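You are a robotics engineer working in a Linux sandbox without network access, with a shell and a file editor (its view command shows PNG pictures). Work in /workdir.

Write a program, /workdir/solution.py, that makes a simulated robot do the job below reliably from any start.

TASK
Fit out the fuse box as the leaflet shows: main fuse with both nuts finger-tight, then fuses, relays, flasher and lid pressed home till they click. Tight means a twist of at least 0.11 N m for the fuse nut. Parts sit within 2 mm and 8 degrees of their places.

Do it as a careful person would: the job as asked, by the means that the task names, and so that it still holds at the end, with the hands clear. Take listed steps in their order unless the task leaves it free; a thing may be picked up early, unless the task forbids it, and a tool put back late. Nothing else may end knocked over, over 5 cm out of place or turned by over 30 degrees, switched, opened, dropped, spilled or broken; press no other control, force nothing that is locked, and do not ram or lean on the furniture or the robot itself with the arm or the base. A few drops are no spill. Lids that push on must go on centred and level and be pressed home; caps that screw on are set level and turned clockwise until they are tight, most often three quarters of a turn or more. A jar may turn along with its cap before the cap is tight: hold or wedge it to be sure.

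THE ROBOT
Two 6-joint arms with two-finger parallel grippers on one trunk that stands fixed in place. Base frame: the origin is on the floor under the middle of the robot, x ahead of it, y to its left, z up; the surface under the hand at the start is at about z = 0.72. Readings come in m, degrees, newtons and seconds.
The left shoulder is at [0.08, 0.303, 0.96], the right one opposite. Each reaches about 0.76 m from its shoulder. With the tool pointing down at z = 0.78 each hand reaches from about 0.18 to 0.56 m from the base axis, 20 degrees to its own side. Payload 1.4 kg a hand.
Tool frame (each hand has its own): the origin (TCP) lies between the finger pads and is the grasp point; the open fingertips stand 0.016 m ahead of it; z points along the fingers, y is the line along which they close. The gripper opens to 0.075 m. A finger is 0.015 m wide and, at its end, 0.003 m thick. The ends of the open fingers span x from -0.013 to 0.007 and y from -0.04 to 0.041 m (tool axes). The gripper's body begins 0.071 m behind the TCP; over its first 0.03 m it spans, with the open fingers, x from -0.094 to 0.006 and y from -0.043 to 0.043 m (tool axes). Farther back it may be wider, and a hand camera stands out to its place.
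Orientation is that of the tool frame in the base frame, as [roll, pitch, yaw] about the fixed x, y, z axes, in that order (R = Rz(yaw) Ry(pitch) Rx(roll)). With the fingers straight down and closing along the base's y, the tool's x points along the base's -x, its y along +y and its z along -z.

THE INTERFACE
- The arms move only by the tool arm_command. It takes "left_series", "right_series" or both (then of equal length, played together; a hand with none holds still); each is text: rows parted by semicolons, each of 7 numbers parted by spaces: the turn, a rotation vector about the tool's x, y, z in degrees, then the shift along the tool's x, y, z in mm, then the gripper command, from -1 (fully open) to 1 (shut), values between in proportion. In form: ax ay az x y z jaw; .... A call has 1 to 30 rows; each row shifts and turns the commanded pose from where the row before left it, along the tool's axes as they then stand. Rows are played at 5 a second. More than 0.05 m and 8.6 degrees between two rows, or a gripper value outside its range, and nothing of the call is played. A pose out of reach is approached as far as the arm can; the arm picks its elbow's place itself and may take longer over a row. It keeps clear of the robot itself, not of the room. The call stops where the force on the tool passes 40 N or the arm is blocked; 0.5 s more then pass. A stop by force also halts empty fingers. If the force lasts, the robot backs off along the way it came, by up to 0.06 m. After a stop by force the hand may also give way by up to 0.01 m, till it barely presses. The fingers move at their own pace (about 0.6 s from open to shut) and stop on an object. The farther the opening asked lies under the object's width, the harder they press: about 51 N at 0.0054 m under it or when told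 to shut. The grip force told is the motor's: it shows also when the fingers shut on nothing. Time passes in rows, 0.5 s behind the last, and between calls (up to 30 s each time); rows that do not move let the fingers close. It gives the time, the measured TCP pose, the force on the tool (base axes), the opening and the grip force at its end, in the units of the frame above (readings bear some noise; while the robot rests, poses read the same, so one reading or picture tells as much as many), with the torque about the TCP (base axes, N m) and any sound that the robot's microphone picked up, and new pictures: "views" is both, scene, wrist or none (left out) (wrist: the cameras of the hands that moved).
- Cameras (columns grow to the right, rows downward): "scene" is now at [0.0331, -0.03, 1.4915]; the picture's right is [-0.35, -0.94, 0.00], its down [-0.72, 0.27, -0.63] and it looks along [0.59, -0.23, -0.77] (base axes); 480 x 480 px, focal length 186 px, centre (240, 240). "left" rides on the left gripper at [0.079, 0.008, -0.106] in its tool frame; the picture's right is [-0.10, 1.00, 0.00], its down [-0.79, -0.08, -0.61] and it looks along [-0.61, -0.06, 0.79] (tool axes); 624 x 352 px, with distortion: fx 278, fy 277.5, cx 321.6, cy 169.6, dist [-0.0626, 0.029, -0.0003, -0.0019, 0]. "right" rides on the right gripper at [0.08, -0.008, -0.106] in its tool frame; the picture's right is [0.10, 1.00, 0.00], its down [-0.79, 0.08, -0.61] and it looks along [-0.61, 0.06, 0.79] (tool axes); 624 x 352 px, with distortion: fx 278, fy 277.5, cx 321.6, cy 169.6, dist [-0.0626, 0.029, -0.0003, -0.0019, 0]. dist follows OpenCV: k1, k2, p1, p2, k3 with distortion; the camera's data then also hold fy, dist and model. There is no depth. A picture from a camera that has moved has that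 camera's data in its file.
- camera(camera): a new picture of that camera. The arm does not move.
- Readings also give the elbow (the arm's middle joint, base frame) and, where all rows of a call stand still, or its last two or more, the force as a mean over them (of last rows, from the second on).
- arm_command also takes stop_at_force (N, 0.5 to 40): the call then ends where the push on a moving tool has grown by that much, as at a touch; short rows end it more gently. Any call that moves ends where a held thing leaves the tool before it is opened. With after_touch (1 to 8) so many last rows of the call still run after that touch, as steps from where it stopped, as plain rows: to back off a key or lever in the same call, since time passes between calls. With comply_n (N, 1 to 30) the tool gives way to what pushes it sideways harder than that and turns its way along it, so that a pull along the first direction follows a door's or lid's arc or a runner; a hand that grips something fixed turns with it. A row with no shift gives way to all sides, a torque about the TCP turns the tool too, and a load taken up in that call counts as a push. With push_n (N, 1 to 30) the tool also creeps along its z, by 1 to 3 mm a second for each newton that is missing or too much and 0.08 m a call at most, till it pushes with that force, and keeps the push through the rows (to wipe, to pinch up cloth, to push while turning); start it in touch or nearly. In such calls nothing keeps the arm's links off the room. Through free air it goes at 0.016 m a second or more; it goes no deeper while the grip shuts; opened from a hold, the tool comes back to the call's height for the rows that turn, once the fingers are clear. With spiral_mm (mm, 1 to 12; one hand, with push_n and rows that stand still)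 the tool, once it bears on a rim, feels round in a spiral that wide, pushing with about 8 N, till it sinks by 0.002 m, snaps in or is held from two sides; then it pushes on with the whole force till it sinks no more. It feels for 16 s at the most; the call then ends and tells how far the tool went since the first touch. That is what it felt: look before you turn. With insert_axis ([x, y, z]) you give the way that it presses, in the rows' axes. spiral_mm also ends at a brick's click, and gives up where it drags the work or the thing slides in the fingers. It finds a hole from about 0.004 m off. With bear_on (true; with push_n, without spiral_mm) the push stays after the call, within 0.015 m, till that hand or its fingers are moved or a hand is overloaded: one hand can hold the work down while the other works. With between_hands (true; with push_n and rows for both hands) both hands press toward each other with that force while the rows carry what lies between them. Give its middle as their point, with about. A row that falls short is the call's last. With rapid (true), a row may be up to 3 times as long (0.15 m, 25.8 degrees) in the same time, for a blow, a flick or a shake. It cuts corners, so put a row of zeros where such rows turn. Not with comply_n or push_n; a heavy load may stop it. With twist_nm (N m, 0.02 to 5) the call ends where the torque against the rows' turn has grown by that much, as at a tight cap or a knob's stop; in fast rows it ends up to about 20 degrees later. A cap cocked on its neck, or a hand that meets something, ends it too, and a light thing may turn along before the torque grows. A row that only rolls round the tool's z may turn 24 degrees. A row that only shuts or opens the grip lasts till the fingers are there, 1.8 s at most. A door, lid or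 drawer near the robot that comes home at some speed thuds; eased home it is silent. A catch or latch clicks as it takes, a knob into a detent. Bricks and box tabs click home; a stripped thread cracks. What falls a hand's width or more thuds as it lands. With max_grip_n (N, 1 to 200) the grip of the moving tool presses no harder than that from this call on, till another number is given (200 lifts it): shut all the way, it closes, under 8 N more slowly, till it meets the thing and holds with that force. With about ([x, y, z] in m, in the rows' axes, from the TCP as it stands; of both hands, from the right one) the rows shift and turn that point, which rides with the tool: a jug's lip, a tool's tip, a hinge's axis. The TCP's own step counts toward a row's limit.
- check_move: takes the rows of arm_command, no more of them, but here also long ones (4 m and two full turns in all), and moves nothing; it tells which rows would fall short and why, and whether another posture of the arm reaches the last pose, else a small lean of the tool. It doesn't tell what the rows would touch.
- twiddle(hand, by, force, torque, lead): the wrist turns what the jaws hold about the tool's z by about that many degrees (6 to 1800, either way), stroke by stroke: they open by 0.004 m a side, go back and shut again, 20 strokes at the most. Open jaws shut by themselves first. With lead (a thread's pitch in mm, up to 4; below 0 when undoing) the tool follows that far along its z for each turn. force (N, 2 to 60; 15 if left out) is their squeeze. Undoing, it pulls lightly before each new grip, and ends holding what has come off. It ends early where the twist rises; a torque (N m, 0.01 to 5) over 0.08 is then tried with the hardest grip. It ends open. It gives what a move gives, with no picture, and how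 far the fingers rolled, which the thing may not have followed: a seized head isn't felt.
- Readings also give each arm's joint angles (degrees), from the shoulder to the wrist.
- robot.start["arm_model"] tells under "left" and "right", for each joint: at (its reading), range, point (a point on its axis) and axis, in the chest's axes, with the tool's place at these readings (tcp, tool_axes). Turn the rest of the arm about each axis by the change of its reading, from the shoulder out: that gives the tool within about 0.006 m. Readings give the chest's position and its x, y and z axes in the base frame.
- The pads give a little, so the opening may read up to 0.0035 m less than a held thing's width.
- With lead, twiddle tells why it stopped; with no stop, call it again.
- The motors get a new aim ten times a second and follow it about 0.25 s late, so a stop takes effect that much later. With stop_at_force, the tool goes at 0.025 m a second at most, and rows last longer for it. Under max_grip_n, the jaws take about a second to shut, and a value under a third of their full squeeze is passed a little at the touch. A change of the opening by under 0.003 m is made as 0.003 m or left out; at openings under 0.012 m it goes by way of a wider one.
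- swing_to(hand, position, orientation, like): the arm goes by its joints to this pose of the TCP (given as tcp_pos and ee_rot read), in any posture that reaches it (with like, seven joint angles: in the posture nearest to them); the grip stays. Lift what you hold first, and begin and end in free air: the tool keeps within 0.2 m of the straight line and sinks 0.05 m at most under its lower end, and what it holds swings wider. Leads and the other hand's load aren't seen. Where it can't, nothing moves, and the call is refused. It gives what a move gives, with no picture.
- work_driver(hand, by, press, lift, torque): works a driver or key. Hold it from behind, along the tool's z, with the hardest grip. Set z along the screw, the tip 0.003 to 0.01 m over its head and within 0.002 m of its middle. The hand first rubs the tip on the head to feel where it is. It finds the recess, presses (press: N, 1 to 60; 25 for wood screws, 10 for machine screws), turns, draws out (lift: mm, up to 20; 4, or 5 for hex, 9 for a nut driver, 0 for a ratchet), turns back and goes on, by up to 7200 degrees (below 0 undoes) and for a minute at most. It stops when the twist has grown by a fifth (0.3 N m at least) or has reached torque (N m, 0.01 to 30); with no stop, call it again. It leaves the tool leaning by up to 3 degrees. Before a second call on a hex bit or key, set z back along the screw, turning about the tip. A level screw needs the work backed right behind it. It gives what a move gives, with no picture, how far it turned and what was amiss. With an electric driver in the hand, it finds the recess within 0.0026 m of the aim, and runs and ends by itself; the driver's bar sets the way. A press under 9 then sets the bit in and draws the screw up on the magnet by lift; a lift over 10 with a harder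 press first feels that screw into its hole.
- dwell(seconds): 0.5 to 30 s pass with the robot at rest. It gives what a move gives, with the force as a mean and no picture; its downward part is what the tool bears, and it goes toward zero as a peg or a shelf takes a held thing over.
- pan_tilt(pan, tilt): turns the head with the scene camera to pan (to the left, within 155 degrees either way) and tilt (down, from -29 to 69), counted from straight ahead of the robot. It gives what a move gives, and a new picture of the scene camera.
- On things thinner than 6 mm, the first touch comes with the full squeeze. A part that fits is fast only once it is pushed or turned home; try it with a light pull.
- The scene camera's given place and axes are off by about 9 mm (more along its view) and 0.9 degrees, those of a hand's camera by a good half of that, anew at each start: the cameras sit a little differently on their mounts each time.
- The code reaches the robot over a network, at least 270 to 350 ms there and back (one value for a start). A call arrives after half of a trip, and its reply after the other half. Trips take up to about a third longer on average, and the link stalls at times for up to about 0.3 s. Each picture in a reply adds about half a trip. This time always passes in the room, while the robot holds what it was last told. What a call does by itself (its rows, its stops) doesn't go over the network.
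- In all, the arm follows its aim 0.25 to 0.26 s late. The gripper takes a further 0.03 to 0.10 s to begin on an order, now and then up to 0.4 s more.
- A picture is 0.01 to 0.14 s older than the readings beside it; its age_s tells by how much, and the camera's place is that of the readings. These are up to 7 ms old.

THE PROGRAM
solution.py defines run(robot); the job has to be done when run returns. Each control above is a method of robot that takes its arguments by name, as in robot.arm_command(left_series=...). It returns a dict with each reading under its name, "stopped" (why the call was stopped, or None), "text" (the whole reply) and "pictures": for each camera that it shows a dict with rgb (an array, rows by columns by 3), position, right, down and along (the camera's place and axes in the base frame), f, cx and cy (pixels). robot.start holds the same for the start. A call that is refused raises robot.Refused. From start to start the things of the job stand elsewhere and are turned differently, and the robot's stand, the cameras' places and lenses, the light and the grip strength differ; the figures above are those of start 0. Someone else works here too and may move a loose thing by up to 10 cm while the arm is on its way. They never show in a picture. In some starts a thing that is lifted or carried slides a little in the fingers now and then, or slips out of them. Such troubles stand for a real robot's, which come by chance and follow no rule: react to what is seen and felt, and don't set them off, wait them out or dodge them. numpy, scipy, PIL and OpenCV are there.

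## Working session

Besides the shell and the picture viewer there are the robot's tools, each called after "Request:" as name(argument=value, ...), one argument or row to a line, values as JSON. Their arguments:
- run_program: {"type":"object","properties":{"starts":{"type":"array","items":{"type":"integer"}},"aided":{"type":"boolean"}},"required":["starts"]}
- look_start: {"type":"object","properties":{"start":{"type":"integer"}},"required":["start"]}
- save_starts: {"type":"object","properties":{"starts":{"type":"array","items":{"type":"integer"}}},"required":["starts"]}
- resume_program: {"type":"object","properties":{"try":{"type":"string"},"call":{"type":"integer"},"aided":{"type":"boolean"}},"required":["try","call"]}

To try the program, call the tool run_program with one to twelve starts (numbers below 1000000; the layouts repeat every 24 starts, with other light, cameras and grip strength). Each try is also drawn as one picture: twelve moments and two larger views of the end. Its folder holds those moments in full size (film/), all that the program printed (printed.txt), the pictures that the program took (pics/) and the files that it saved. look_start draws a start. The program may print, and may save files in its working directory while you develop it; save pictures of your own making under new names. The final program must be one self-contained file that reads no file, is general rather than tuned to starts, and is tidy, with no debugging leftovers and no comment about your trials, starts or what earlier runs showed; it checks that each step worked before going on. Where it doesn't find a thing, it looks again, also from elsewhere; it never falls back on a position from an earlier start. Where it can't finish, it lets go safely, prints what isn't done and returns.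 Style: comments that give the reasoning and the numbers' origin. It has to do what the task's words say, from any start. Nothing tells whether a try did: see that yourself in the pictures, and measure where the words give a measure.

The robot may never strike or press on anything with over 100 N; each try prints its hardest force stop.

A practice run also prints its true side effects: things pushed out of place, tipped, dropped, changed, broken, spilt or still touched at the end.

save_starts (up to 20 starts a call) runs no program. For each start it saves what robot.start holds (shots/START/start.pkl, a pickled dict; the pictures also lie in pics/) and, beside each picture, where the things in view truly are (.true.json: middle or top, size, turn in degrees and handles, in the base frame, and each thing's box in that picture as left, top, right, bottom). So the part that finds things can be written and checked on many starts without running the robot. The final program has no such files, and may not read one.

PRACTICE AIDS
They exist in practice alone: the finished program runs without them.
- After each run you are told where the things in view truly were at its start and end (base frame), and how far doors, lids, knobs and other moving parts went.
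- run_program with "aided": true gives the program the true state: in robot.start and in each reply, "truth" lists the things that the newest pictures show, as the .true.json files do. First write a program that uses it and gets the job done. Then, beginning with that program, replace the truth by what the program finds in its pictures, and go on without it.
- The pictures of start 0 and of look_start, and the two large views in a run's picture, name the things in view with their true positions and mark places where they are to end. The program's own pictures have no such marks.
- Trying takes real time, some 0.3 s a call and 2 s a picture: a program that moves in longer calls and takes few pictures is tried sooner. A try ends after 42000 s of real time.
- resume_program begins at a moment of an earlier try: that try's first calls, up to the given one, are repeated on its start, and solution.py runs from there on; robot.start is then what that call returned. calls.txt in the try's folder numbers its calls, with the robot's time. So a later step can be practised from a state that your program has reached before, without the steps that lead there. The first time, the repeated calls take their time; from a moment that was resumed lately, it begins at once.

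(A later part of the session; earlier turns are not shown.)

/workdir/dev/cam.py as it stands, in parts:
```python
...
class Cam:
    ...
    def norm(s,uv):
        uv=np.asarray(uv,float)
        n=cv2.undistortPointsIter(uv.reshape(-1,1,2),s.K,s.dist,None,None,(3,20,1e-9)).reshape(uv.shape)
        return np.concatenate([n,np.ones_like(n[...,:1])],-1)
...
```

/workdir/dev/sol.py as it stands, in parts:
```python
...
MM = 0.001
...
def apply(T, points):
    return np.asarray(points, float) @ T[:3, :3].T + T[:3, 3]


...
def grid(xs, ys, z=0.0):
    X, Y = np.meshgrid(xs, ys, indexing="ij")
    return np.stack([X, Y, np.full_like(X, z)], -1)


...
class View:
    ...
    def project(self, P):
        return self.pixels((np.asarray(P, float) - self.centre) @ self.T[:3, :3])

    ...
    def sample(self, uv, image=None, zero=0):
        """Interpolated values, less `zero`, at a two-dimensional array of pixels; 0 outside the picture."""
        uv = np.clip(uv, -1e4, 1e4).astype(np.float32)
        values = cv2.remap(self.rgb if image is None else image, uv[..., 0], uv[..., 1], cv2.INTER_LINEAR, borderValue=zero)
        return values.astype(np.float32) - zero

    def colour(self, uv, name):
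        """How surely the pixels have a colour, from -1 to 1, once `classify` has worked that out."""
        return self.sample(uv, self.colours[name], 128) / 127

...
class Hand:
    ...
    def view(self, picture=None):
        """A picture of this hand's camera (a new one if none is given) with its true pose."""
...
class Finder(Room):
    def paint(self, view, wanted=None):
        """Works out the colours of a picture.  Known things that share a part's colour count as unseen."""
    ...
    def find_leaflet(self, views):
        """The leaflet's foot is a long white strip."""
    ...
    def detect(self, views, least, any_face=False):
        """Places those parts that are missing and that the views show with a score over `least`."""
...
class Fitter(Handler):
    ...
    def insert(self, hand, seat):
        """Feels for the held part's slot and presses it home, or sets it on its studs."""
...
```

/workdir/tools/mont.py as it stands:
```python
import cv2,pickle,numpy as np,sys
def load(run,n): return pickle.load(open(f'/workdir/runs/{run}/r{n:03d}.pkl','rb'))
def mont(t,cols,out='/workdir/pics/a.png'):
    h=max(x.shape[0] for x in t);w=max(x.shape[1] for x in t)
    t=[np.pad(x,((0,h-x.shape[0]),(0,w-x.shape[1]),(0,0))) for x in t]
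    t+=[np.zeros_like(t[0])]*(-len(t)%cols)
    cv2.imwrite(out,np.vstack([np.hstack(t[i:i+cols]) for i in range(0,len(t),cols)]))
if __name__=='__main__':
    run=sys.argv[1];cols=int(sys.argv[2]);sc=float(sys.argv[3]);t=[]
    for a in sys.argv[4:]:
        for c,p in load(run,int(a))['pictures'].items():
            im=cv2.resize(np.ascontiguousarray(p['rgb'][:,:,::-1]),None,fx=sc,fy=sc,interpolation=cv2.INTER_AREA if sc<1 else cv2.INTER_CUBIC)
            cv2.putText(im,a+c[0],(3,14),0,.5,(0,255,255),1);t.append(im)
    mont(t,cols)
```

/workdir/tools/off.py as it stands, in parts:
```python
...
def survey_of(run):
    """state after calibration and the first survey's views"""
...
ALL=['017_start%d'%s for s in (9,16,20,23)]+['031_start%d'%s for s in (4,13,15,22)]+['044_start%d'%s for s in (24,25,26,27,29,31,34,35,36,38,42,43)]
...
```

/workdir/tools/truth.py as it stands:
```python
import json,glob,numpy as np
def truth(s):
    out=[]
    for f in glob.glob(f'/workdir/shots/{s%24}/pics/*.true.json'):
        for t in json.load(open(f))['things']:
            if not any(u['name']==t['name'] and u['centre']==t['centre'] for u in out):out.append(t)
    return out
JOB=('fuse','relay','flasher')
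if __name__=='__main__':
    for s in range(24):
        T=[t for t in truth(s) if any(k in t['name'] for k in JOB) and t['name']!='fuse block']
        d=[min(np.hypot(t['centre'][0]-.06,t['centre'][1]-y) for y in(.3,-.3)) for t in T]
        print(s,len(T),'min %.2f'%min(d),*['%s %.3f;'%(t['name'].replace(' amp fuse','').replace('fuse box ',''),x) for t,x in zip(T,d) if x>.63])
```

```bash
cd /workdir && cat src/s4v_vision.py
```

```text
# ---------------------------------------------------------------- finding things in pictures
# Colours are told as logarithms against the bench's own colour, which cancels the light and the
# camera's cast: red over green, green over blue, brightness.

PALETTE = {"red": [(0.94, -0.02, -0.4), (0.6, -0.07, -0.1)], "pink": [(0.37, -0.32, 0.25)],
           "blue": [(-0.67, -0.62, -0.15), (-0.46, -0.63, -0.25), (-0.33, -0.45, 0.1)], "green": [(-0.77, 0.35, -0.25), (-0.5, 0.18, 0.0)],
           "yellow": [(0.08, 0.99, 0.0), (0.04, 0.62, 0.1), (0.08, 0.4, 0.65)], "warm": [(0.12, 0.2, 0.1), (0.3, 0.25, -0.1), (0.1, 0.35, -0.2)],
           "neutral": [(-0.02, -0.08, -1.3), (-0.07, -0.17, -0.8), (-0.07, -0.17, -0.3), (-0.07, -0.16, 0.2)],
           "bench": [(0.0, 0.0, 0.1), (0.0, 0.0, -0.45)], "flange": [(-0.31, -0.27, -0.6)]}
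BRIGHTNESS_WEIGHT = 0.12        # shadows change brightness eight times as much as they change hue
PRINTED = ("relay", "flasher", "cartridge")        # parts whose pose is read from their print
LETTERING = 0.06                # a cartridge's lettering darkens the middle of its head by more than this


def classify(view, bench, flanges):
    """For each colour, a map from 1 (surely not) to 255 (surely so); 128 where nothing is seen.
    The masks tell where the bench and the box's flanges should be.  The light changes from place to place."""
    logs = np.log(cv2.GaussianBlur(view.rgb, (0, 0), 0.6).astype(np.float32) + 8)
    known = bench if bench.sum() > 500 else view.free > 0
    logs -= np.median(logs[known][::7], 0)
    blue = logs[..., 2] - logs[..., 0]        # the clear lid tints what lies behind it
    blue -= np.percentile(blue[known][::7], 30)
    plain = (bench & (np.ptp(logs, axis=2) < 0.2))[::8, ::8, None].astype(np.float32)
    light = cv2.GaussianBlur(logs[::8, ::8] * plain, (0, 0), 6) / (cv2.GaussianBlur(plain, (0, 0), 6)[..., None] + 0.05)
    logs -= cv2.resize(light, logs.shape[1::-1])
    planes = logs[..., 0] - logs[..., 1], logs[..., 1] - logs[..., 2], logs.mean(2)
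    distances = np.sqrt([np.min([(planes[0] - a) ** 2 + (planes[1] - b) ** 2 + (BRIGHTNESS_WEIGHT * (planes[2] - c)) ** 2
                                 for a, b, c in samples], 0) for samples in PALETTE.values()])
    distances[-1] += ~flanges
    best, second = np.partition(distances, 1, axis=0)[:2]
    maps = {"dark": -5 * (planes[2] + 0.3), "shade": planes[2] / 2, "haze": 20 * (blue - 0.07)}
    for name, own in zip(list(PALETTE)[:-2], distances):
        rival = np.where(own == best, second, best)
        maps[name] = 2.5 * (rival - own) / (rival + own)
    maps["wood"] = np.minimum(maps["warm"], 20 * (planes[0] - 0.08))
    maps["black"] = np.minimum(maps["dark"], maps["neutral"])
    view.colours = {name: (128.5 + np.clip(values, -1, 1) * view.free * 127).astype(np.uint8) for name, values in maps.items()}


def evidence(views, points, colour):
    """For a grid of points, how surely they have a colour (-1 to 1); near and steep views count most."""
    total, weights = 0.0, 1.0
    for view in views:
        rays = (points - view.centre).astype(np.float32)
        uv = view.pixels(rays @ view.T[:3, :3].astype(np.float32))
        weight = view.sample(uv, view.free) * (rays @ view.T[:3, 2] > 0) * rays[..., 2] ** 2 / (rays ** 2).sum(-1) ** 2.5
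        total, weights = total + weight * view.colour(uv, colour), weights + weight
    return (total / weights).astype(np.float32)


def coverage(shape, T, views):
    """For each of the shape's colours and the poses T: its area in the pictures, and how much of that
    has the colour and has not."""
    sums = np.zeros((3, len(shape.skin), len(T)))
    ends = np.array([shape.solids[0].corners.min(0), shape.solids[0].corners.max(0)], np.float32)
    for view in views:
        M = (inv(view.T) @ T).astype(np.float32)
        towards = -np.einsum("nij,ni->nj", M[:, :3, :3], M[:, :3, 3])
        towards /= np.linalg.norm(towards, axis=1, keepdims=True)
        for k, (colour, (points, normals)) in enumerate(shape.skin.items()):
            area = (towards @ normals.T).clip(0)
            some = area.any(0)
            points, normals, area = points[some], normals[some], area[:, some]
            if k > 0:        # pins may lie behind the body
                reach = (ends[:, None, None] - points) / (towards[:, None] + 1e-9)
                area *= reach.min(0).max(-1).clip(0) > reach.max(0).min(-1)
            if len(points):
                match = area * view.colour(view.pixels(points @ M[:, :3, :3].transpose(0, 2, 1) + M[:, None, :3, 3]), colour)
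                if k == 0 and shape.shiny:        # metal is grey where it mirrors the ceiling, but not where it mirrors the bench
                    up, n = T[:, 2, :3].astype(np.float32), normals / np.linalg.norm(normals, axis=1, keepdims=True)
                    rising = 2 * (towards @ n.T) * (up @ n.T) > (towards * up).sum(1, keepdims=True)
                    area, match = area * rising, np.where(rising, match, -0.5 * match.clip(0))
                sums[:, k] += area.sum(1), match.clip(0).sum(1), -match.clip(None, 0).sum(1)
    return sums


def agreement(shape, T, views):
    _, right, wrong = coverage(shape, T, views)
    return (right - wrong).sum(0)


def overlap(shape, T, views):
    """How well a pose accounts for a patch of colour, from 0 to 1: the colour fills it and ends at it,
    and the pins are where they should be.  What is unseen counts half against it."""
    size = 1 + min(0.5, 10 * MM / np.ptp(np.vstack([points for points, _ in shape.skin.values()]), axis=0).max())
    area, right, wrong = coverage(shape, np.array([T, T @ np.diag([size, size, size, 1])]), views) + 1e-9
    filled = (2 * right / (area + right + wrong))[:, 0]
    own, wider = right.sum(0)
    beyond = np.clip((wider * size ** 2 - own) / (own * (size ** 2 - 1)), 0, 1)
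    pins = 0.6 if shape.solids[0].colour == "neutral" else 0.2        # much else is grey
    return filled[0] * (1 - pins * max(0, 1 - filled[-1] / 0.4)) * (1 - beyond)


def evolve(score, T, spread, rounds=5, count=100, mend=lambda T: T):
    """Random search for the pose that scores best, from the poses T, along the base's axes."""
    random, T = np.random.default_rng(0), mend(T)
    values = score(T)
    for k in range(rounds):
        best = np.argsort(-values)[:6]
        d = random.normal(size=(count, 6)) * spread * 0.62 ** k
        parents = T[best[np.arange(count) % len(best)]]
        children = mend(poses(parents[:, :3, 3] + d[:, :3], Rotation.from_rotvec(d[:, 3:]).as_matrix() @ parents[:, :3, :3]))
        T, values = np.concatenate([T[best], children]), np.r_[values[best], score(children)]
    return T[values.argmax()]


def visible_edges(shape, T, view, covers):
    """The shape's edge points that the view shows, their directions, and weights: an outline is
    seen more surely than a crease."""
    points, directions, one, two = shape.edges
    eye = apply(inv(T), view.centre)
    front = [((eye - points) * n).sum(1) > 0 for n in (one, two)]
    weights = np.where(front[0] != front[1], 1.0, 0.4 * (front[0] & ((one * two).sum(1) < 0.7)))
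    keep = np.flatnonzero(weights)
    for solid, S in [(solid, T) for solid in shape.solids] + list(covers):
        keep = keep[~solid.hides(apply(inv(S) @ T, points[keep]), apply(inv(S), view.centre))]
    if len(keep):
        keep = keep[view.sample(view.project(apply(T, points[keep]))[None], view.free)[0] > 0]
    return points[keep], directions[keep], weights[keep]


def edge_profiles(view, T, points, directions, offsets):
    """The pictures' contrast across the edges, at the given offsets in pixels."""
    uv = view.project(apply(T, points))
    along = view.project(apply(T, points + 0.1 * MM * directions)) - uv
    along /= np.linalg.norm(along, axis=1, keepdims=True) + 1e-12
    across = along[:, ::-1] * (1, -1)
    line = uv[:, None] + across[:, None] * offsets[:, None]
    step = sum(np.sqrt(view.sample(line + (k * along + 0.6 * side * across)[:, None]) + 4) * side for k in (-1, 0, 1) for side in (-1, 1))
    return uv, across, np.linalg.norm(step, axis=2) / 3


def fit_edges(shape, T, views, spread, axes=np.eye(3), covers=(), reach=3.0):
    """Draws a pose onto the edges in the pictures.  `spread` tells how far it may be off, along and
    about `axes`.  Returns the pose and the mean contrast along the edges."""
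    F = pose(T[:3, 3], axes)
    offsets = np.arange(-2.5 * reach, 2.5 * reach + 0.1, 0.5)

    def place(x):
        return F @ pose(x[:3] * spread[:3], rot(x[3:] * spread[3:])) @ inv(F) @ T

    x, contrast = np.zeros(6), 0.0
    for widths in (reach * np.array([1, 1, 0.7, 0.7]), np.array([1.4, 1.4, 1.0, 1.0, 1.0])):
        here, rows = place(x), []
        for view in views:
            points, directions, weights = visible_edges(shape, here, view, covers)
            if len(points):
                uv, across, profiles = edge_profiles(view, here, points, directions, offsets)
                J = [((view.project(apply(place(x + 0.01 * e), points)) - uv) * across).sum(1) * 100 for e in np.eye(6)]
                rows.append(np.c_[np.transpose(J), weights, profiles])
        if not rows:
            return T, 0.0
        J, weights, profiles = np.hsplit(np.vstack(rows), [6, 7])
        start, weights = x.copy(), weights[:, 0]
        for width in np.repeat(widths, 2):
            gap = offsets - (J @ (x - start))[:, None]
            pull = profiles ** 3 * np.exp(-0.5 * (gap / width) ** 2)
            strength = np.cbrt(pull.max(1))
            w = weights * np.minimum(strength / (np.median(strength) + 1e-9), 1) ** 2 / width ** 2
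            error = (pull * gap).sum(1) / (pull.sum(1) + 1e-12)
            x += np.linalg.solve(J.T * w @ J + np.eye(6), J.T @ (w * error) - x)
        contrast = np.average(np.minimum(strength, 1.5), weights=weights)
    return place(x), contrast


def match_edges(shape, T, views, covers, shifts):
    """For each of the shifts of the pose T, the mean contrast along the shape's edges.  The views share
    one camera pose, and only what is an edge in all of them counts."""
    points, directions, weights = visible_edges(shape, T, views[0], covers)
    if not len(points):
        return np.zeros(len(shifts))
    offsets = np.arange(-16, 16.1, 0.25)
    uv, across, profiles = zip(*[edge_profiles(view, T, points, directions, offsets) for view in views])
    moved = ((views[0].project(apply(T, points) + shifts[:, None]) - uv[0]) * across[0]).sum(-1)
    contrast = np.log(1 + np.min(profiles, 0) / 0.3)        # so that print counts little more than a faint crease
    shares = weights[:, None] * across[0] ** 4        # the upright edges together count as much as the level ones
    return contrast[np.arange(len(points)), np.searchsorted(offsets[:-1] + 0.125, moved)] @ (shares / (shares.sum(0) + 1)).sum(1)


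def crispness(shape, T, views):
    return np.mean([match_edges(shape, T, [view], (), np.zeros((1, 3))) for view in views])


def slide(T, start, view, spread, axes=np.eye(3)):
    """One picture hardly tells distance: moves T along its line of sight to where it best agrees with
    the pose `start`, which may be off by `spread` along `axes`."""
    ray = T[:3, 3] - view.centre
    along, off = ray @ axes / spread, (T - start)[:3, 3] @ axes / spread
    return pose(-ray * (off @ along) / (along @ along)) @ T


def head_print(kind, T, views, covers):
    """The logarithm of the brightness on and around a part's head, in cells of 0.5 mm; None if no view
    shows that face well."""
    steps = np.arange(-40, 41) * 0.5 * MM
    face = apply(T, grid(steps, steps, kind.half[2]))
    spots = apply(T, grid(*np.outer(kind.half[:2], (-0.6, 0, 0.6)), kind.half[2])).reshape(-1, 3)
    best, sharpest = None, 2.0        # some 2 mm a pixel
    for view in views:
        ray = view.centre - face[40, 40]
        slant = unit(ray) @ T[:3, 2]
        if (slant > max(0.3, sharpest * np.linalg.norm(ray)) and ray @ view.T[:3, 2] < 0
                and view.sample(view.project(spots)[None], view.free).min() > 0.9
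                and not any(body.hides(apply(inv(S), spots), apply(inv(S), view.centre)).any() for body, S in covers)):
            best, sharpest = view, slant / np.linalg.norm(ray)
    return None if best is None else np.log(cv2.GaussianBlur(best.sample(best.project(face)).max(-1), (0, 0), 1.0) + 8)


def lettering(face):
    """How much darker a band across the middle of a face is than the bands 3.5 mm to either side."""
    if face is None:
        return LETTERING
    bands = [cv2.blur(image, (15, 3))[:, 38:43] for image in (face, face.T.copy())]
    return max((np.minimum(band[29:38], band[43:52]) - band[36:45]).max() for band in bands)


def read_print(kind, T, views, covers=()):
    """Turns a pose to suit the print: a relay's white bar marks its front, the line on the flasher
    runs across its pins, and only its lettering tells a cartridge's head from its foot."""
    head = head_print(kind, T, views, covers) if kind.name in PRINTED else None
    if kind.name == "cartridge":
        flipped = T @ turn(x=np.pi)
        log('print', kind.colour, '%.3f %.3f' % (lettering(head), lettering(head_print(kind, flipped, views, covers))))  #DBG
        return flipped if lettering(head_print(kind, flipped, views, covers)) > lettering(head) else T
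    if head is None:
        return T
    x, y, _ = np.moveaxis(grid(*[np.arange(-35, 36) * 0.5] * 2), -1, 0)
    ink = cv2.morphologyEx(head, cv2.MORPH_TOPHAT if kind.name == "relay" else cv2.MORPH_BLACKHAT, np.ones((15, 15)))

    def match(mask):
        return cv2.matchTemplate(ink, (mask / np.abs(mask).sum()).astype(np.float32), cv2.TM_CCORR).max()

    if kind.name == "relay":
        bar = (np.abs(y) < 8) * (1.0 * (np.abs(x + 11) < 1.7) - (np.abs(x + 5.5) < 1.7))
        log('print', kind.colour, np.array([match(np.rot90(bar, k)) for k in range(4)]))  #DBG
        return T @ turn(z=np.pi / 2 * np.argmax([match(np.rot90(bar, k)) for k in range(4)]))
    angles = np.arange(-90, 90, 1.5) * DEG
    lines = [np.exp(-(x * np.cos(a) + y * np.sin(a)) ** 2 / 1.5) * (x * x + y * y < 81) for a in angles]
    log('print flasher', angles[np.argmax([match(line) for line in lines])] / DEG, max([match(line) for line in lines]))  #DBG
    return T @ turn(z=angles[np.argmax([match(line) for line in lines])])
```

```bash
cd /workdir && cat tools/vv; cat tools/off.py; grep -n "cand \(pink\|yellow\)\|checkpoint\|FOUND" runs/048_start66/log.txt | head -50 | cut -c1-160; cat tools/tfind.py
```

```text
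#!/usr/bin/env python3
# vv RUN cols n1 n2 ... -> pics/a.png (whole views)
import sys,glob,pickle,cv2,numpy as np;sys.path.insert(0,'/workdir/tools');from mont import mont
ims=[]
for a in sys.argv[3:]:
    r,n=a.split(':') if ':' in a else (sys.argv[1],a)
    run=sorted(glob.glob('/workdir/runs/'+r+('' if 'start' in r else '_*')))[-1]
    d=pickle.load(open('%s/v/%04d.pkl'%(run,int(n)),'rb'));im=np.ascontiguousarray(cv2.imdecode(d['rgb'],-1)[:,:,::-1]);im=cv2.resize(im,(624,352));cv2.putText(im,n+d['side'][0],(4,16),0,.5,(0,255,255));ims.append(im)
mont(ims,int(sys.argv[2]))
import sys,glob,pickle,re,time;sys.path[:0]=['/workdir/dev','/workdir/tools']
from sol import *
import sol
from mont import mont
def RUN(r): return sorted(glob.glob('/workdir/runs/'+r+('' if 'start' in r else '_*')))[-1]
def state(run,name,k=0): return sol.restore(None,sorted(glob.glob(RUN(run)+'/cp/*%s*.pkl'%name))[k])
def views(r,run,ns):
    V=[]
    for n in ns:
        v=load_view(RUN(run),n)
        if v.side=='scene': continue
        v.hand=r.hands[v.side=='right'];V.append(v)
    return V
def survey_of(run):
    """state after calibration and the first survey's views"""
    if run.startswith('017'):
        import smos
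        V,box,H=smos.survey_views(RUN(run))
        class Rb: start=pickle.load(open(RUN(run)+'/start.pkl','rb'))
        r=Fitter(Rb); r.hands=[H['left'],H['right']]; r.box=box; r.block=box@BLOCK_PLACE
        for v in V: v.free=v.free.copy()
        return r,V
    L=open(RUN(run)+'/log.txt').read().splitlines(); k=[i for i,l in enumerate(L) if 'checkpoint calibrated' in l][0]
    a=int(L[k].split()[1]); b=int([l for l in L[k:] if ' cand ' in l][0].split()[1])
    r=state(run,'calibrated'); r.parts=parts_list(); return r,views(r,run,range(a+1,b+1))[:27]
ALL=['017_start%d'%s for s in (9,16,20,23)]+['031_start%d'%s for s in (4,13,15,22)]+['044_start%d'%s for s in (24,25,26,27,29,31,34,35,36,38,42,43)]
def found(run):
    r,V=survey_of(run); r.leaflet,T=pickle.load(open('/workdir/dev/found%s.pkl'%run.split('start')[-1],'rb'))
    for p,t in zip(r.parts,T): p.T=t
    return r,V
17:[98 31 241] checkpoint calibrated
48:[178 57 403] cand yellow blade 0.69 [ 227.17 -253.6   -25.64] True
87:[240 77 556] cand yellow blade 0.75 [ 227.3  -252.8   -25.49] True
160:[318 103 731] cand yellow blade 0.68 [ 226.62 -254.54  -25.49] True
243:[376 122 872] cand yellow blade 0.72 [ 226.91 -252.66  -25.6 ] True
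325:[458 149 1051] cand yellow blade 0.76 [ 226.97 -253.75  -25.51] True
414:[516 168 1192] cand yellow blade 0.77 [ 227.42 -252.71  -25.52] True
427:[516 168 1192] FOUND main fuse 0.76 [0.25 0.09 0.73] [-0.  0.  1.]
428:[516 168 1192] FOUND left nut 0.85 [0.37 0.04 0.72] [0. 0. 1.]
429:[516 168 1192] FOUND right nut 0.69 [0.17 0.35 0.72] [0. 0. 1.]
430:[516 168 1192] FOUND 30 A cartridge
431:[516 168 1192] FOUND 40 A cartridge 0.93 [0.69 0.02 0.73] [1. 0. 0.]
432:[516 168 1192] FOUND horn relay 0.59 [0.62 0.21 0.73] [ 0. -1. -0.]
433:[516 168 1192] FOUND fan relay 0.73 [0.28 0.05 0.73] [ 0. -1. -0.]
434:[516 168 1192] FOUND pump relay 0.64 [0.5  0.25 0.73] [ 0. -1. -0.]
435:[516 168 1192] FOUND flasher 0.83 [0.35 0.08 0.73] [-0.28  0.96 -0.  ]
436:[516 168 1192] FOUND 10 A fuse of slot 1 0.84 [0.69 0.17 0.72] [-0.  1.  0.]
437:[516 168 1192] FOUND 15 A fuse of slot 2 0.92 [0.5  0.1  0.72] [-0.    1.   -0.08]
438:[516 168 1192] FOUND 20 A fuse of slot 3 0.77 [0.73 0.09 0.72] [-0.  1. -0.]
439:[516 168 1192] FOUND 10 A fuse of slot 4 0.83 [ 0.72 -0.01  0.72] [-0.  1.  0.]
440:[516 168 1192] FOUND 30 A fuse of slot 5 0.81 [0.51 0.12 0.73] [0.16 0.93 0.34]
441:[516 168 1192] FOUND 15 A fuse of slot 6 0.85 [0.66 0.1  0.72] [ 0.  1. -0.]
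442:[516 168 1192] FOUND 5 A fuse of slot 7 0.86 [ 0.34 -0.01  0.72] [-0.  1.  0.]
443:[516 168 1192] FOUND 20 A fuse of slot 8
444:[516 168 1192] FOUND lid 0.89 [0.24 0.54 0.77] [0. 0. 1.]
445:[516 168 1192] checkpoint found
458:[551 175 1288] FOUND 40 A cartridge 0.94 [0.63 0.06 0.73] [1. 0. 0.]
473:[578 180 1361] cand yellow blade 0.52 [-178.65 -220.91  -25.57] True
477:[584 182 1373] FOUND 15 A fuse of slot 2 0.84 [ 0.28 -0.04  0.72] [-0.  1.  0.]
484:[618 187 1448] cand yellow blade 0.76 [ 177.09 -168.14  -25.46] True
486:[621 188 1453] cand yellow blade 0.82 [ 176.34 -168.58  -25.51] True
487:[621 188 1453] FOUND 20 A fuse of slot 3 0.82 [0.64 0.14 0.72] [-0.  1. -0.]
506:[650 195 1554] FOUND 10 A fuse of slot 4 0.82 [ 0.67 -0.02  0.72] [-0.  1.  0.]
517:[695 201 1657] FOUND 10 A fuse of slot 4 0.85 [0.65 0.03 0.72] [-0.  1.  0.]
519:[695 201 1657] checkpoint gathered
527:[718 205 1705] checkpoint above main fuse
544:[736 215 1736] checkpoint done main fuse
552:[760 219 1779] checkpoint above left nut
748:[1036 301 2472] checkpoint done left nut
764:[1093 307 2597] checkpoint above right nut
1106:[1549 518 3649] checkpoint done right nut
1128:[1631 545 3818] cand yellow blade 0.51 [ 176.16 -168.38  -25.4 ] True
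1153:[1683 562 3936] cand yellow blade 0.73 [ 177.24 -168.06  -25.5 ] True
1208:[1760 587 4104] cand yellow blade 0.53 [ 176.32 -169.23  -25.46] True
1270:[1810 603 4222] cand yellow blade 0.70 [ 177.42 -168.65  -25.77] True
1324:[1892 630 4397] cand yellow blade 0.53 [ 175.8  -169.1   -25.43] True
1379:[1942 646 4518] cand yellow blade 0.66 [ 176.87 -168.79  -25.63] True
1381:[1942 646 4518] FOUND 30 A cartridge
1414:[2050 657 4747] checkpoint above 40 A cartridge
1447:[2084 678 4807] checkpoint done 40 A cartridge
import sys;sys.path.insert(0,'/workdir/tools')
from off import *
from truth import truth
t=[]
for run in sys.argv[1:] or ALL:
    r,V=survey_of(run); t0=time.time(); r.find_leaflet(V); r.detect(V,.25); t2=time.time()
    T=truth(int(run.split('start')[-1])); o=[]
    for p in r.parts:
        if p.T is None: o.append('MISSING %s;'%p.name); t.append(np.zeros((88,88,3),np.uint8)); continue
        c=apply(p.T,(p.kind.shape.low+p.kind.shape.high)/2); th=min(T,key=lambda t:np.linalg.norm(t['centre']-c)); d=np.linalg.norm(th['centre']-c)/MM
        if d<15 and not any(w in p.name for w in {"ten":["10 A"],"fifteen":["15 A"],"twenty":["20 A"],"thirty":["30 A f"],"five":["5 A"]}.get(th["name"].split()[0],[th["name"].replace("fuse ","").replace("box ","").split()[0]])): o.append("WRONG %s=%s;"%(p.name,th["name"]))
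        if p.score<.5 or 7<d<25: o.append('%s %.2f %s %.0f;'%(p.name,p.score,th['name'] if d<25 else '',d))
        v=(r.showing(V,p.T[:3,3],.01) or V)[0]; size=2.2*278*(p.kind.shape.high-p.kind.shape.low).max()/np.linalg.norm(v.centre-c)*(.6 if p.kind.name in('lid','main') else 1)
        t.append(cv2.resize(draw(v,[(p.kind.shape,p.T)],c,size,176/size),(88,88),interpolation=cv2.INTER_AREA))
    print(run[9:],'%.1fs'%(t2-t0),*o)
    pickle.dump((r.leaflet,[p.T for p in r.parts]),open('/workdir/dev/found%s.pkl'%run.split('start')[-1],'wb'))
mont(t,18)
```

```bash
cd /workdir && cat > /tmp/a.py <<'E'
import sys;sys.path.insert(0,'/workdir/tools')
from off import *
run='048_start66'
r,V=survey_of(run); r.find_leaflet(V)
ims=[]
for P in (np.array([0.441,-0.114,0.726]),np.array([0.364,-0.083,0.722])):
    for v in V: r.paint(v)
    S=sorted([v for v in V if (v.centre-P)@v.T[:3,2]<0 and v.sample(v.project(P[None,None]),v.free).mean()>.5],key=lambda v:np.linalg.norm(v.centre-P))
    for v in S[:4]:
        uv=v.project(P); print(v.n,v.side,uv,v.sample(uv[None,None]),v.sample(uv[None,None]+20),{k:round(float(v.colour(uv[None,None],k)[0,0]),2) for k in v.colours if v.colour(uv[None,None],k)[0,0]>0})
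    for v in S[:2]:
        im=np.ascontiguousarray(v.rgb[:,:,::-1]); cv2.circle(im,tuple(v.project(P).astype(int)),25,(255,0,0)); ims.append(im)
mont(ims,2)
E
python3 /tmp/a.py
```

```text
32 right [273.59  33.42] [[[255. 254. 255.]]] [[[254. 239. 191.]]] {'shade': 0.05, 'haze': 1.0, 'neutral': 1.0}
35 right [454.86  33.67] [[[255. 247. 255.]]] [[[251. 228. 181.]]] {'shade': 0.09, 'haze': 1.0, 'neutral': 1.0}
39 right [481.42  39.78] [[[254. 221. 243.]]] [[[228. 205. 164.]]] {'shade': 0.09, 'haze': 1.0, 'neutral': 0.65}
36 right [463.92 196.62] [[[254. 255. 255.]]] [[[255. 248. 197.]]] {'shade': 0.06, 'haze': 1.0, 'neutral': 1.0}
32 right [378.06  34.05] [[[255. 255. 189.]]] [[[255. 254. 207.]]] {'haze': 0.23}
33 right [322.65 130.88] [[[255. 255. 184.]]] [[[254. 254. 203.]]] {}
39 right [513.6  130.61] [[[255. 255. 136.]]] [[[242. 219. 171.]]] {'yellow': 0.02}
48 left [371.47 229.17] [[[239. 201.  71.]]] [[[191. 174. 145.]]] {'shade': 0.01, 'yellow': 1.0}
```

View /workdir/pics/a.png

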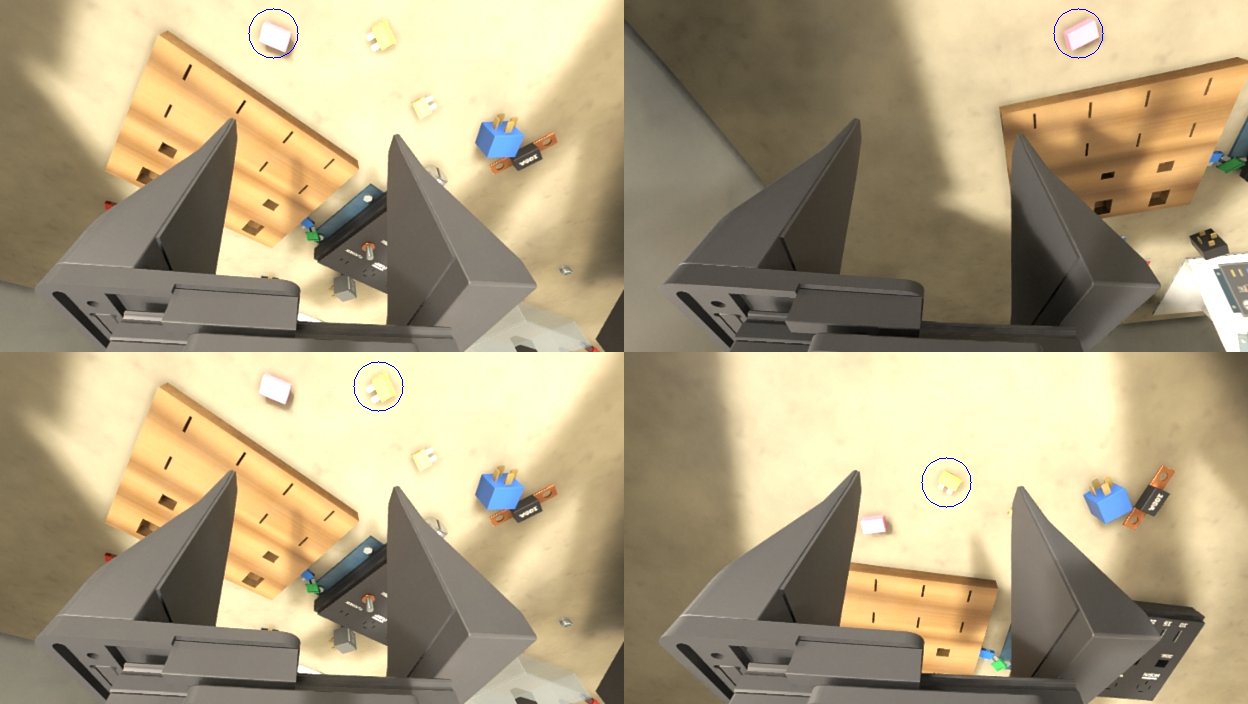

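```bash
cd /workdir && cat > /tmp/b.py <<'E'
import sys;sys.path.insert(0,'/workdir/tools')
from off import *
for run in ALL[4:]+['048_start%d'%s for s in (45,47,50,52,54,56,65,66)]:
    r,V=survey_of(run); o=[]
    for side in 'left','right':
        W=[v for v in V if v.side==side]
        px=np.vstack([v.sample(v.project(g))[v.sample(v.project(g),v.free)>0] for v in W for g in [apply(r.box,grid(np.arange(-.3,-.09,.005),np.arange(-.5,.3,.005),-.028))] if (g.mean((0,1))-v.centre)@v.T[:3,2]>0])
        o.append('%s p95 %s burnt %.2f'%(side[0],np.percentile(px,95,axis=0).astype(int),(px[:,1]>=250).mean()))
    print(run,*o)
E
python3 /tmp/b.py
```

```text
031_start4 l p95 [219 194 169] burnt 0.00 r p95 [157 142 118] burnt 0.00
031_start13 l p95 [211 194 166] burnt 0.00 r p95 [211 203 172] burnt 0.00
031_start15 l p95 [221 212 199] burnt 0.00 r p95 [224 191 159] burnt 0.00
031_start22 l p95 [223 201 166] burnt 0.00 r p95 [192 171 142] burnt 0.00
044_start24 l p95 [202 190 168] burnt 0.00 r p95 [221 195 169] burnt 0.00
044_start25 l p95 [234 217 192] burnt 0.00 r p95 [247 236 207] burnt 0.00
044_start26 l p95 [195 181 152] burnt 0.00 r p95 [189 173 145] burnt 0.00
044_start27 l p95 [217 195 162] burnt 0.00 r p95 [207 199 171] burnt 0.00
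044_start29 l p95 [221 202 172] burnt 0.00 r p95 [192 182 155] burnt 0.00
044_start31 l p95 [202 192 171] burnt 0.00 r p95 [183 172 146] burnt 0.00
044_start34 l p95 [211 194 162] burnt 0.00 r p95 [221 212 180] burnt 0.00
044_start35 l p95 [207 189 165] burnt 0.00 r p95 [201 175 140] burnt 0.00
044_start36 l p95 [188 176 147] burnt 0.00 r p95 [179 158 130] burnt 0.00
044_start38 l p95 [210 187 156] burnt 0.00 r p95 [150 134 102] burnt 0.00
044_start42 l p95 [255 241 215] burnt 0.02 r p95 [192 171 134] burnt 0.00
044_start43 l p95 [188 178 151] burnt 0.00 r p95 [190 182 160] burnt 0.00
048_start45 l p95 [221 193 157] burnt 0.00 r p95 [215 187 154] burnt 0.00
048_start47 l p95 [199 183 162] burnt 0.00 r p95 [188 175 149] burnt 0.00
048_start50 l p95 [223 209 173] burnt 0.00 r p95 [173 155 125] burnt 0.00
048_start52 l p95 [229 220 200] burnt 0.00 r p95 [201 193 171] burnt 0.00
048_start54 l p95 [191 172 146] burnt 0.00 r p95 [185 165 137] burnt 0.00
048_start56 l p95 [201 184 169] burnt 0.00 r p95 [207 196 184] burnt 0.00
048_start65 l p95 [187 176 146] burnt 0.00 r p95 [177 165 135] burnt 0.00
048_start66 l p95 [230 213 184] burnt 0.00 r p95 [255 255 212] burnt 0.25
```

```bash
cd /workdir && tools/ed <<'E'
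sub('s4v','''    maps["black"] = np.minimum(maps["dark"], maps["neutral"])
''','''    maps["black"] = np.minimum(maps["dark"], maps["neutral"])
    burnt = (view.rgb.astype(np.float32) - 244) / 6        # where a picture is burnt out, pink turns white and yellow pale
    maps["pink"] = np.maximum(maps["pink"], burnt[..., ::2].min(2))
    maps["yellow"] = np.maximum(maps["yellow"], np.minimum(burnt[..., 1], 20 * (planes[1] - 0.04)))
''')
E
cat > /tmp/a.py <<'E'
import sys;sys.path.insert(0,'/workdir/tools')
from off import *
ims=[]
for run,only in (('048_start66','right'),('048_start66',None),('044_start42',None),('044_start25',None)):
    r,V=survey_of(run); r.find_leaflet(V)
    V=[v for v in V if only in (None,v.side)]
    r.detect(V,.15)
    print(run,only,[(p.name[:6],None if p.T is None else ('%.2f'%p.score,(p.T[:2,3]/MM).round().tolist())) for p in r.parts if p.kind.colour in('pink','yellow','warm')])
    if only:
        for v in V[:2]:
            ims+=[cv2.merge([v.colours['pink'],v.colours['yellow'],v.colours['warm']])]
mont(ims,2)
E
python3 /tmp/a.py
```

```text
048_start66 right [('30 A c', ('0.55', [441.0, -112.0])), ('20 A f', ('0.85', [361.0, -82.0])), ('5 A fu', ('0.44', [615.0, 224.0])), ('20 A f', ('0.66', [727.0, 93.0]))]
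048_start66 None [('30 A c', ('0.55', [441.0, -112.0])), ('20 A f', ('0.85', [361.0, -82.0])), ('5 A fu', ('0.53', [341.0, -7.0])), ('20 A f', ('0.69', [727.0, 93.0]))]
044_start42 None [('30 A c', ('0.95', [441.0, -114.0])), ('20 A f', ('0.87', [360.0, -83.0])), ('5 A fu', ('0.78', [341.0, -9.0])), ('20 A f', ('0.73', [727.0, 93.0]))]
044_start25 None [('30 A c', ('0.90', [374.0, -157.0])), ('20 A f', ('0.79', [619.0, -45.0])), ('5 A fu', ('0.88', [583.0, -321.0])), ('20 A f', ('0.63', [366.0, 102.0]))]
```

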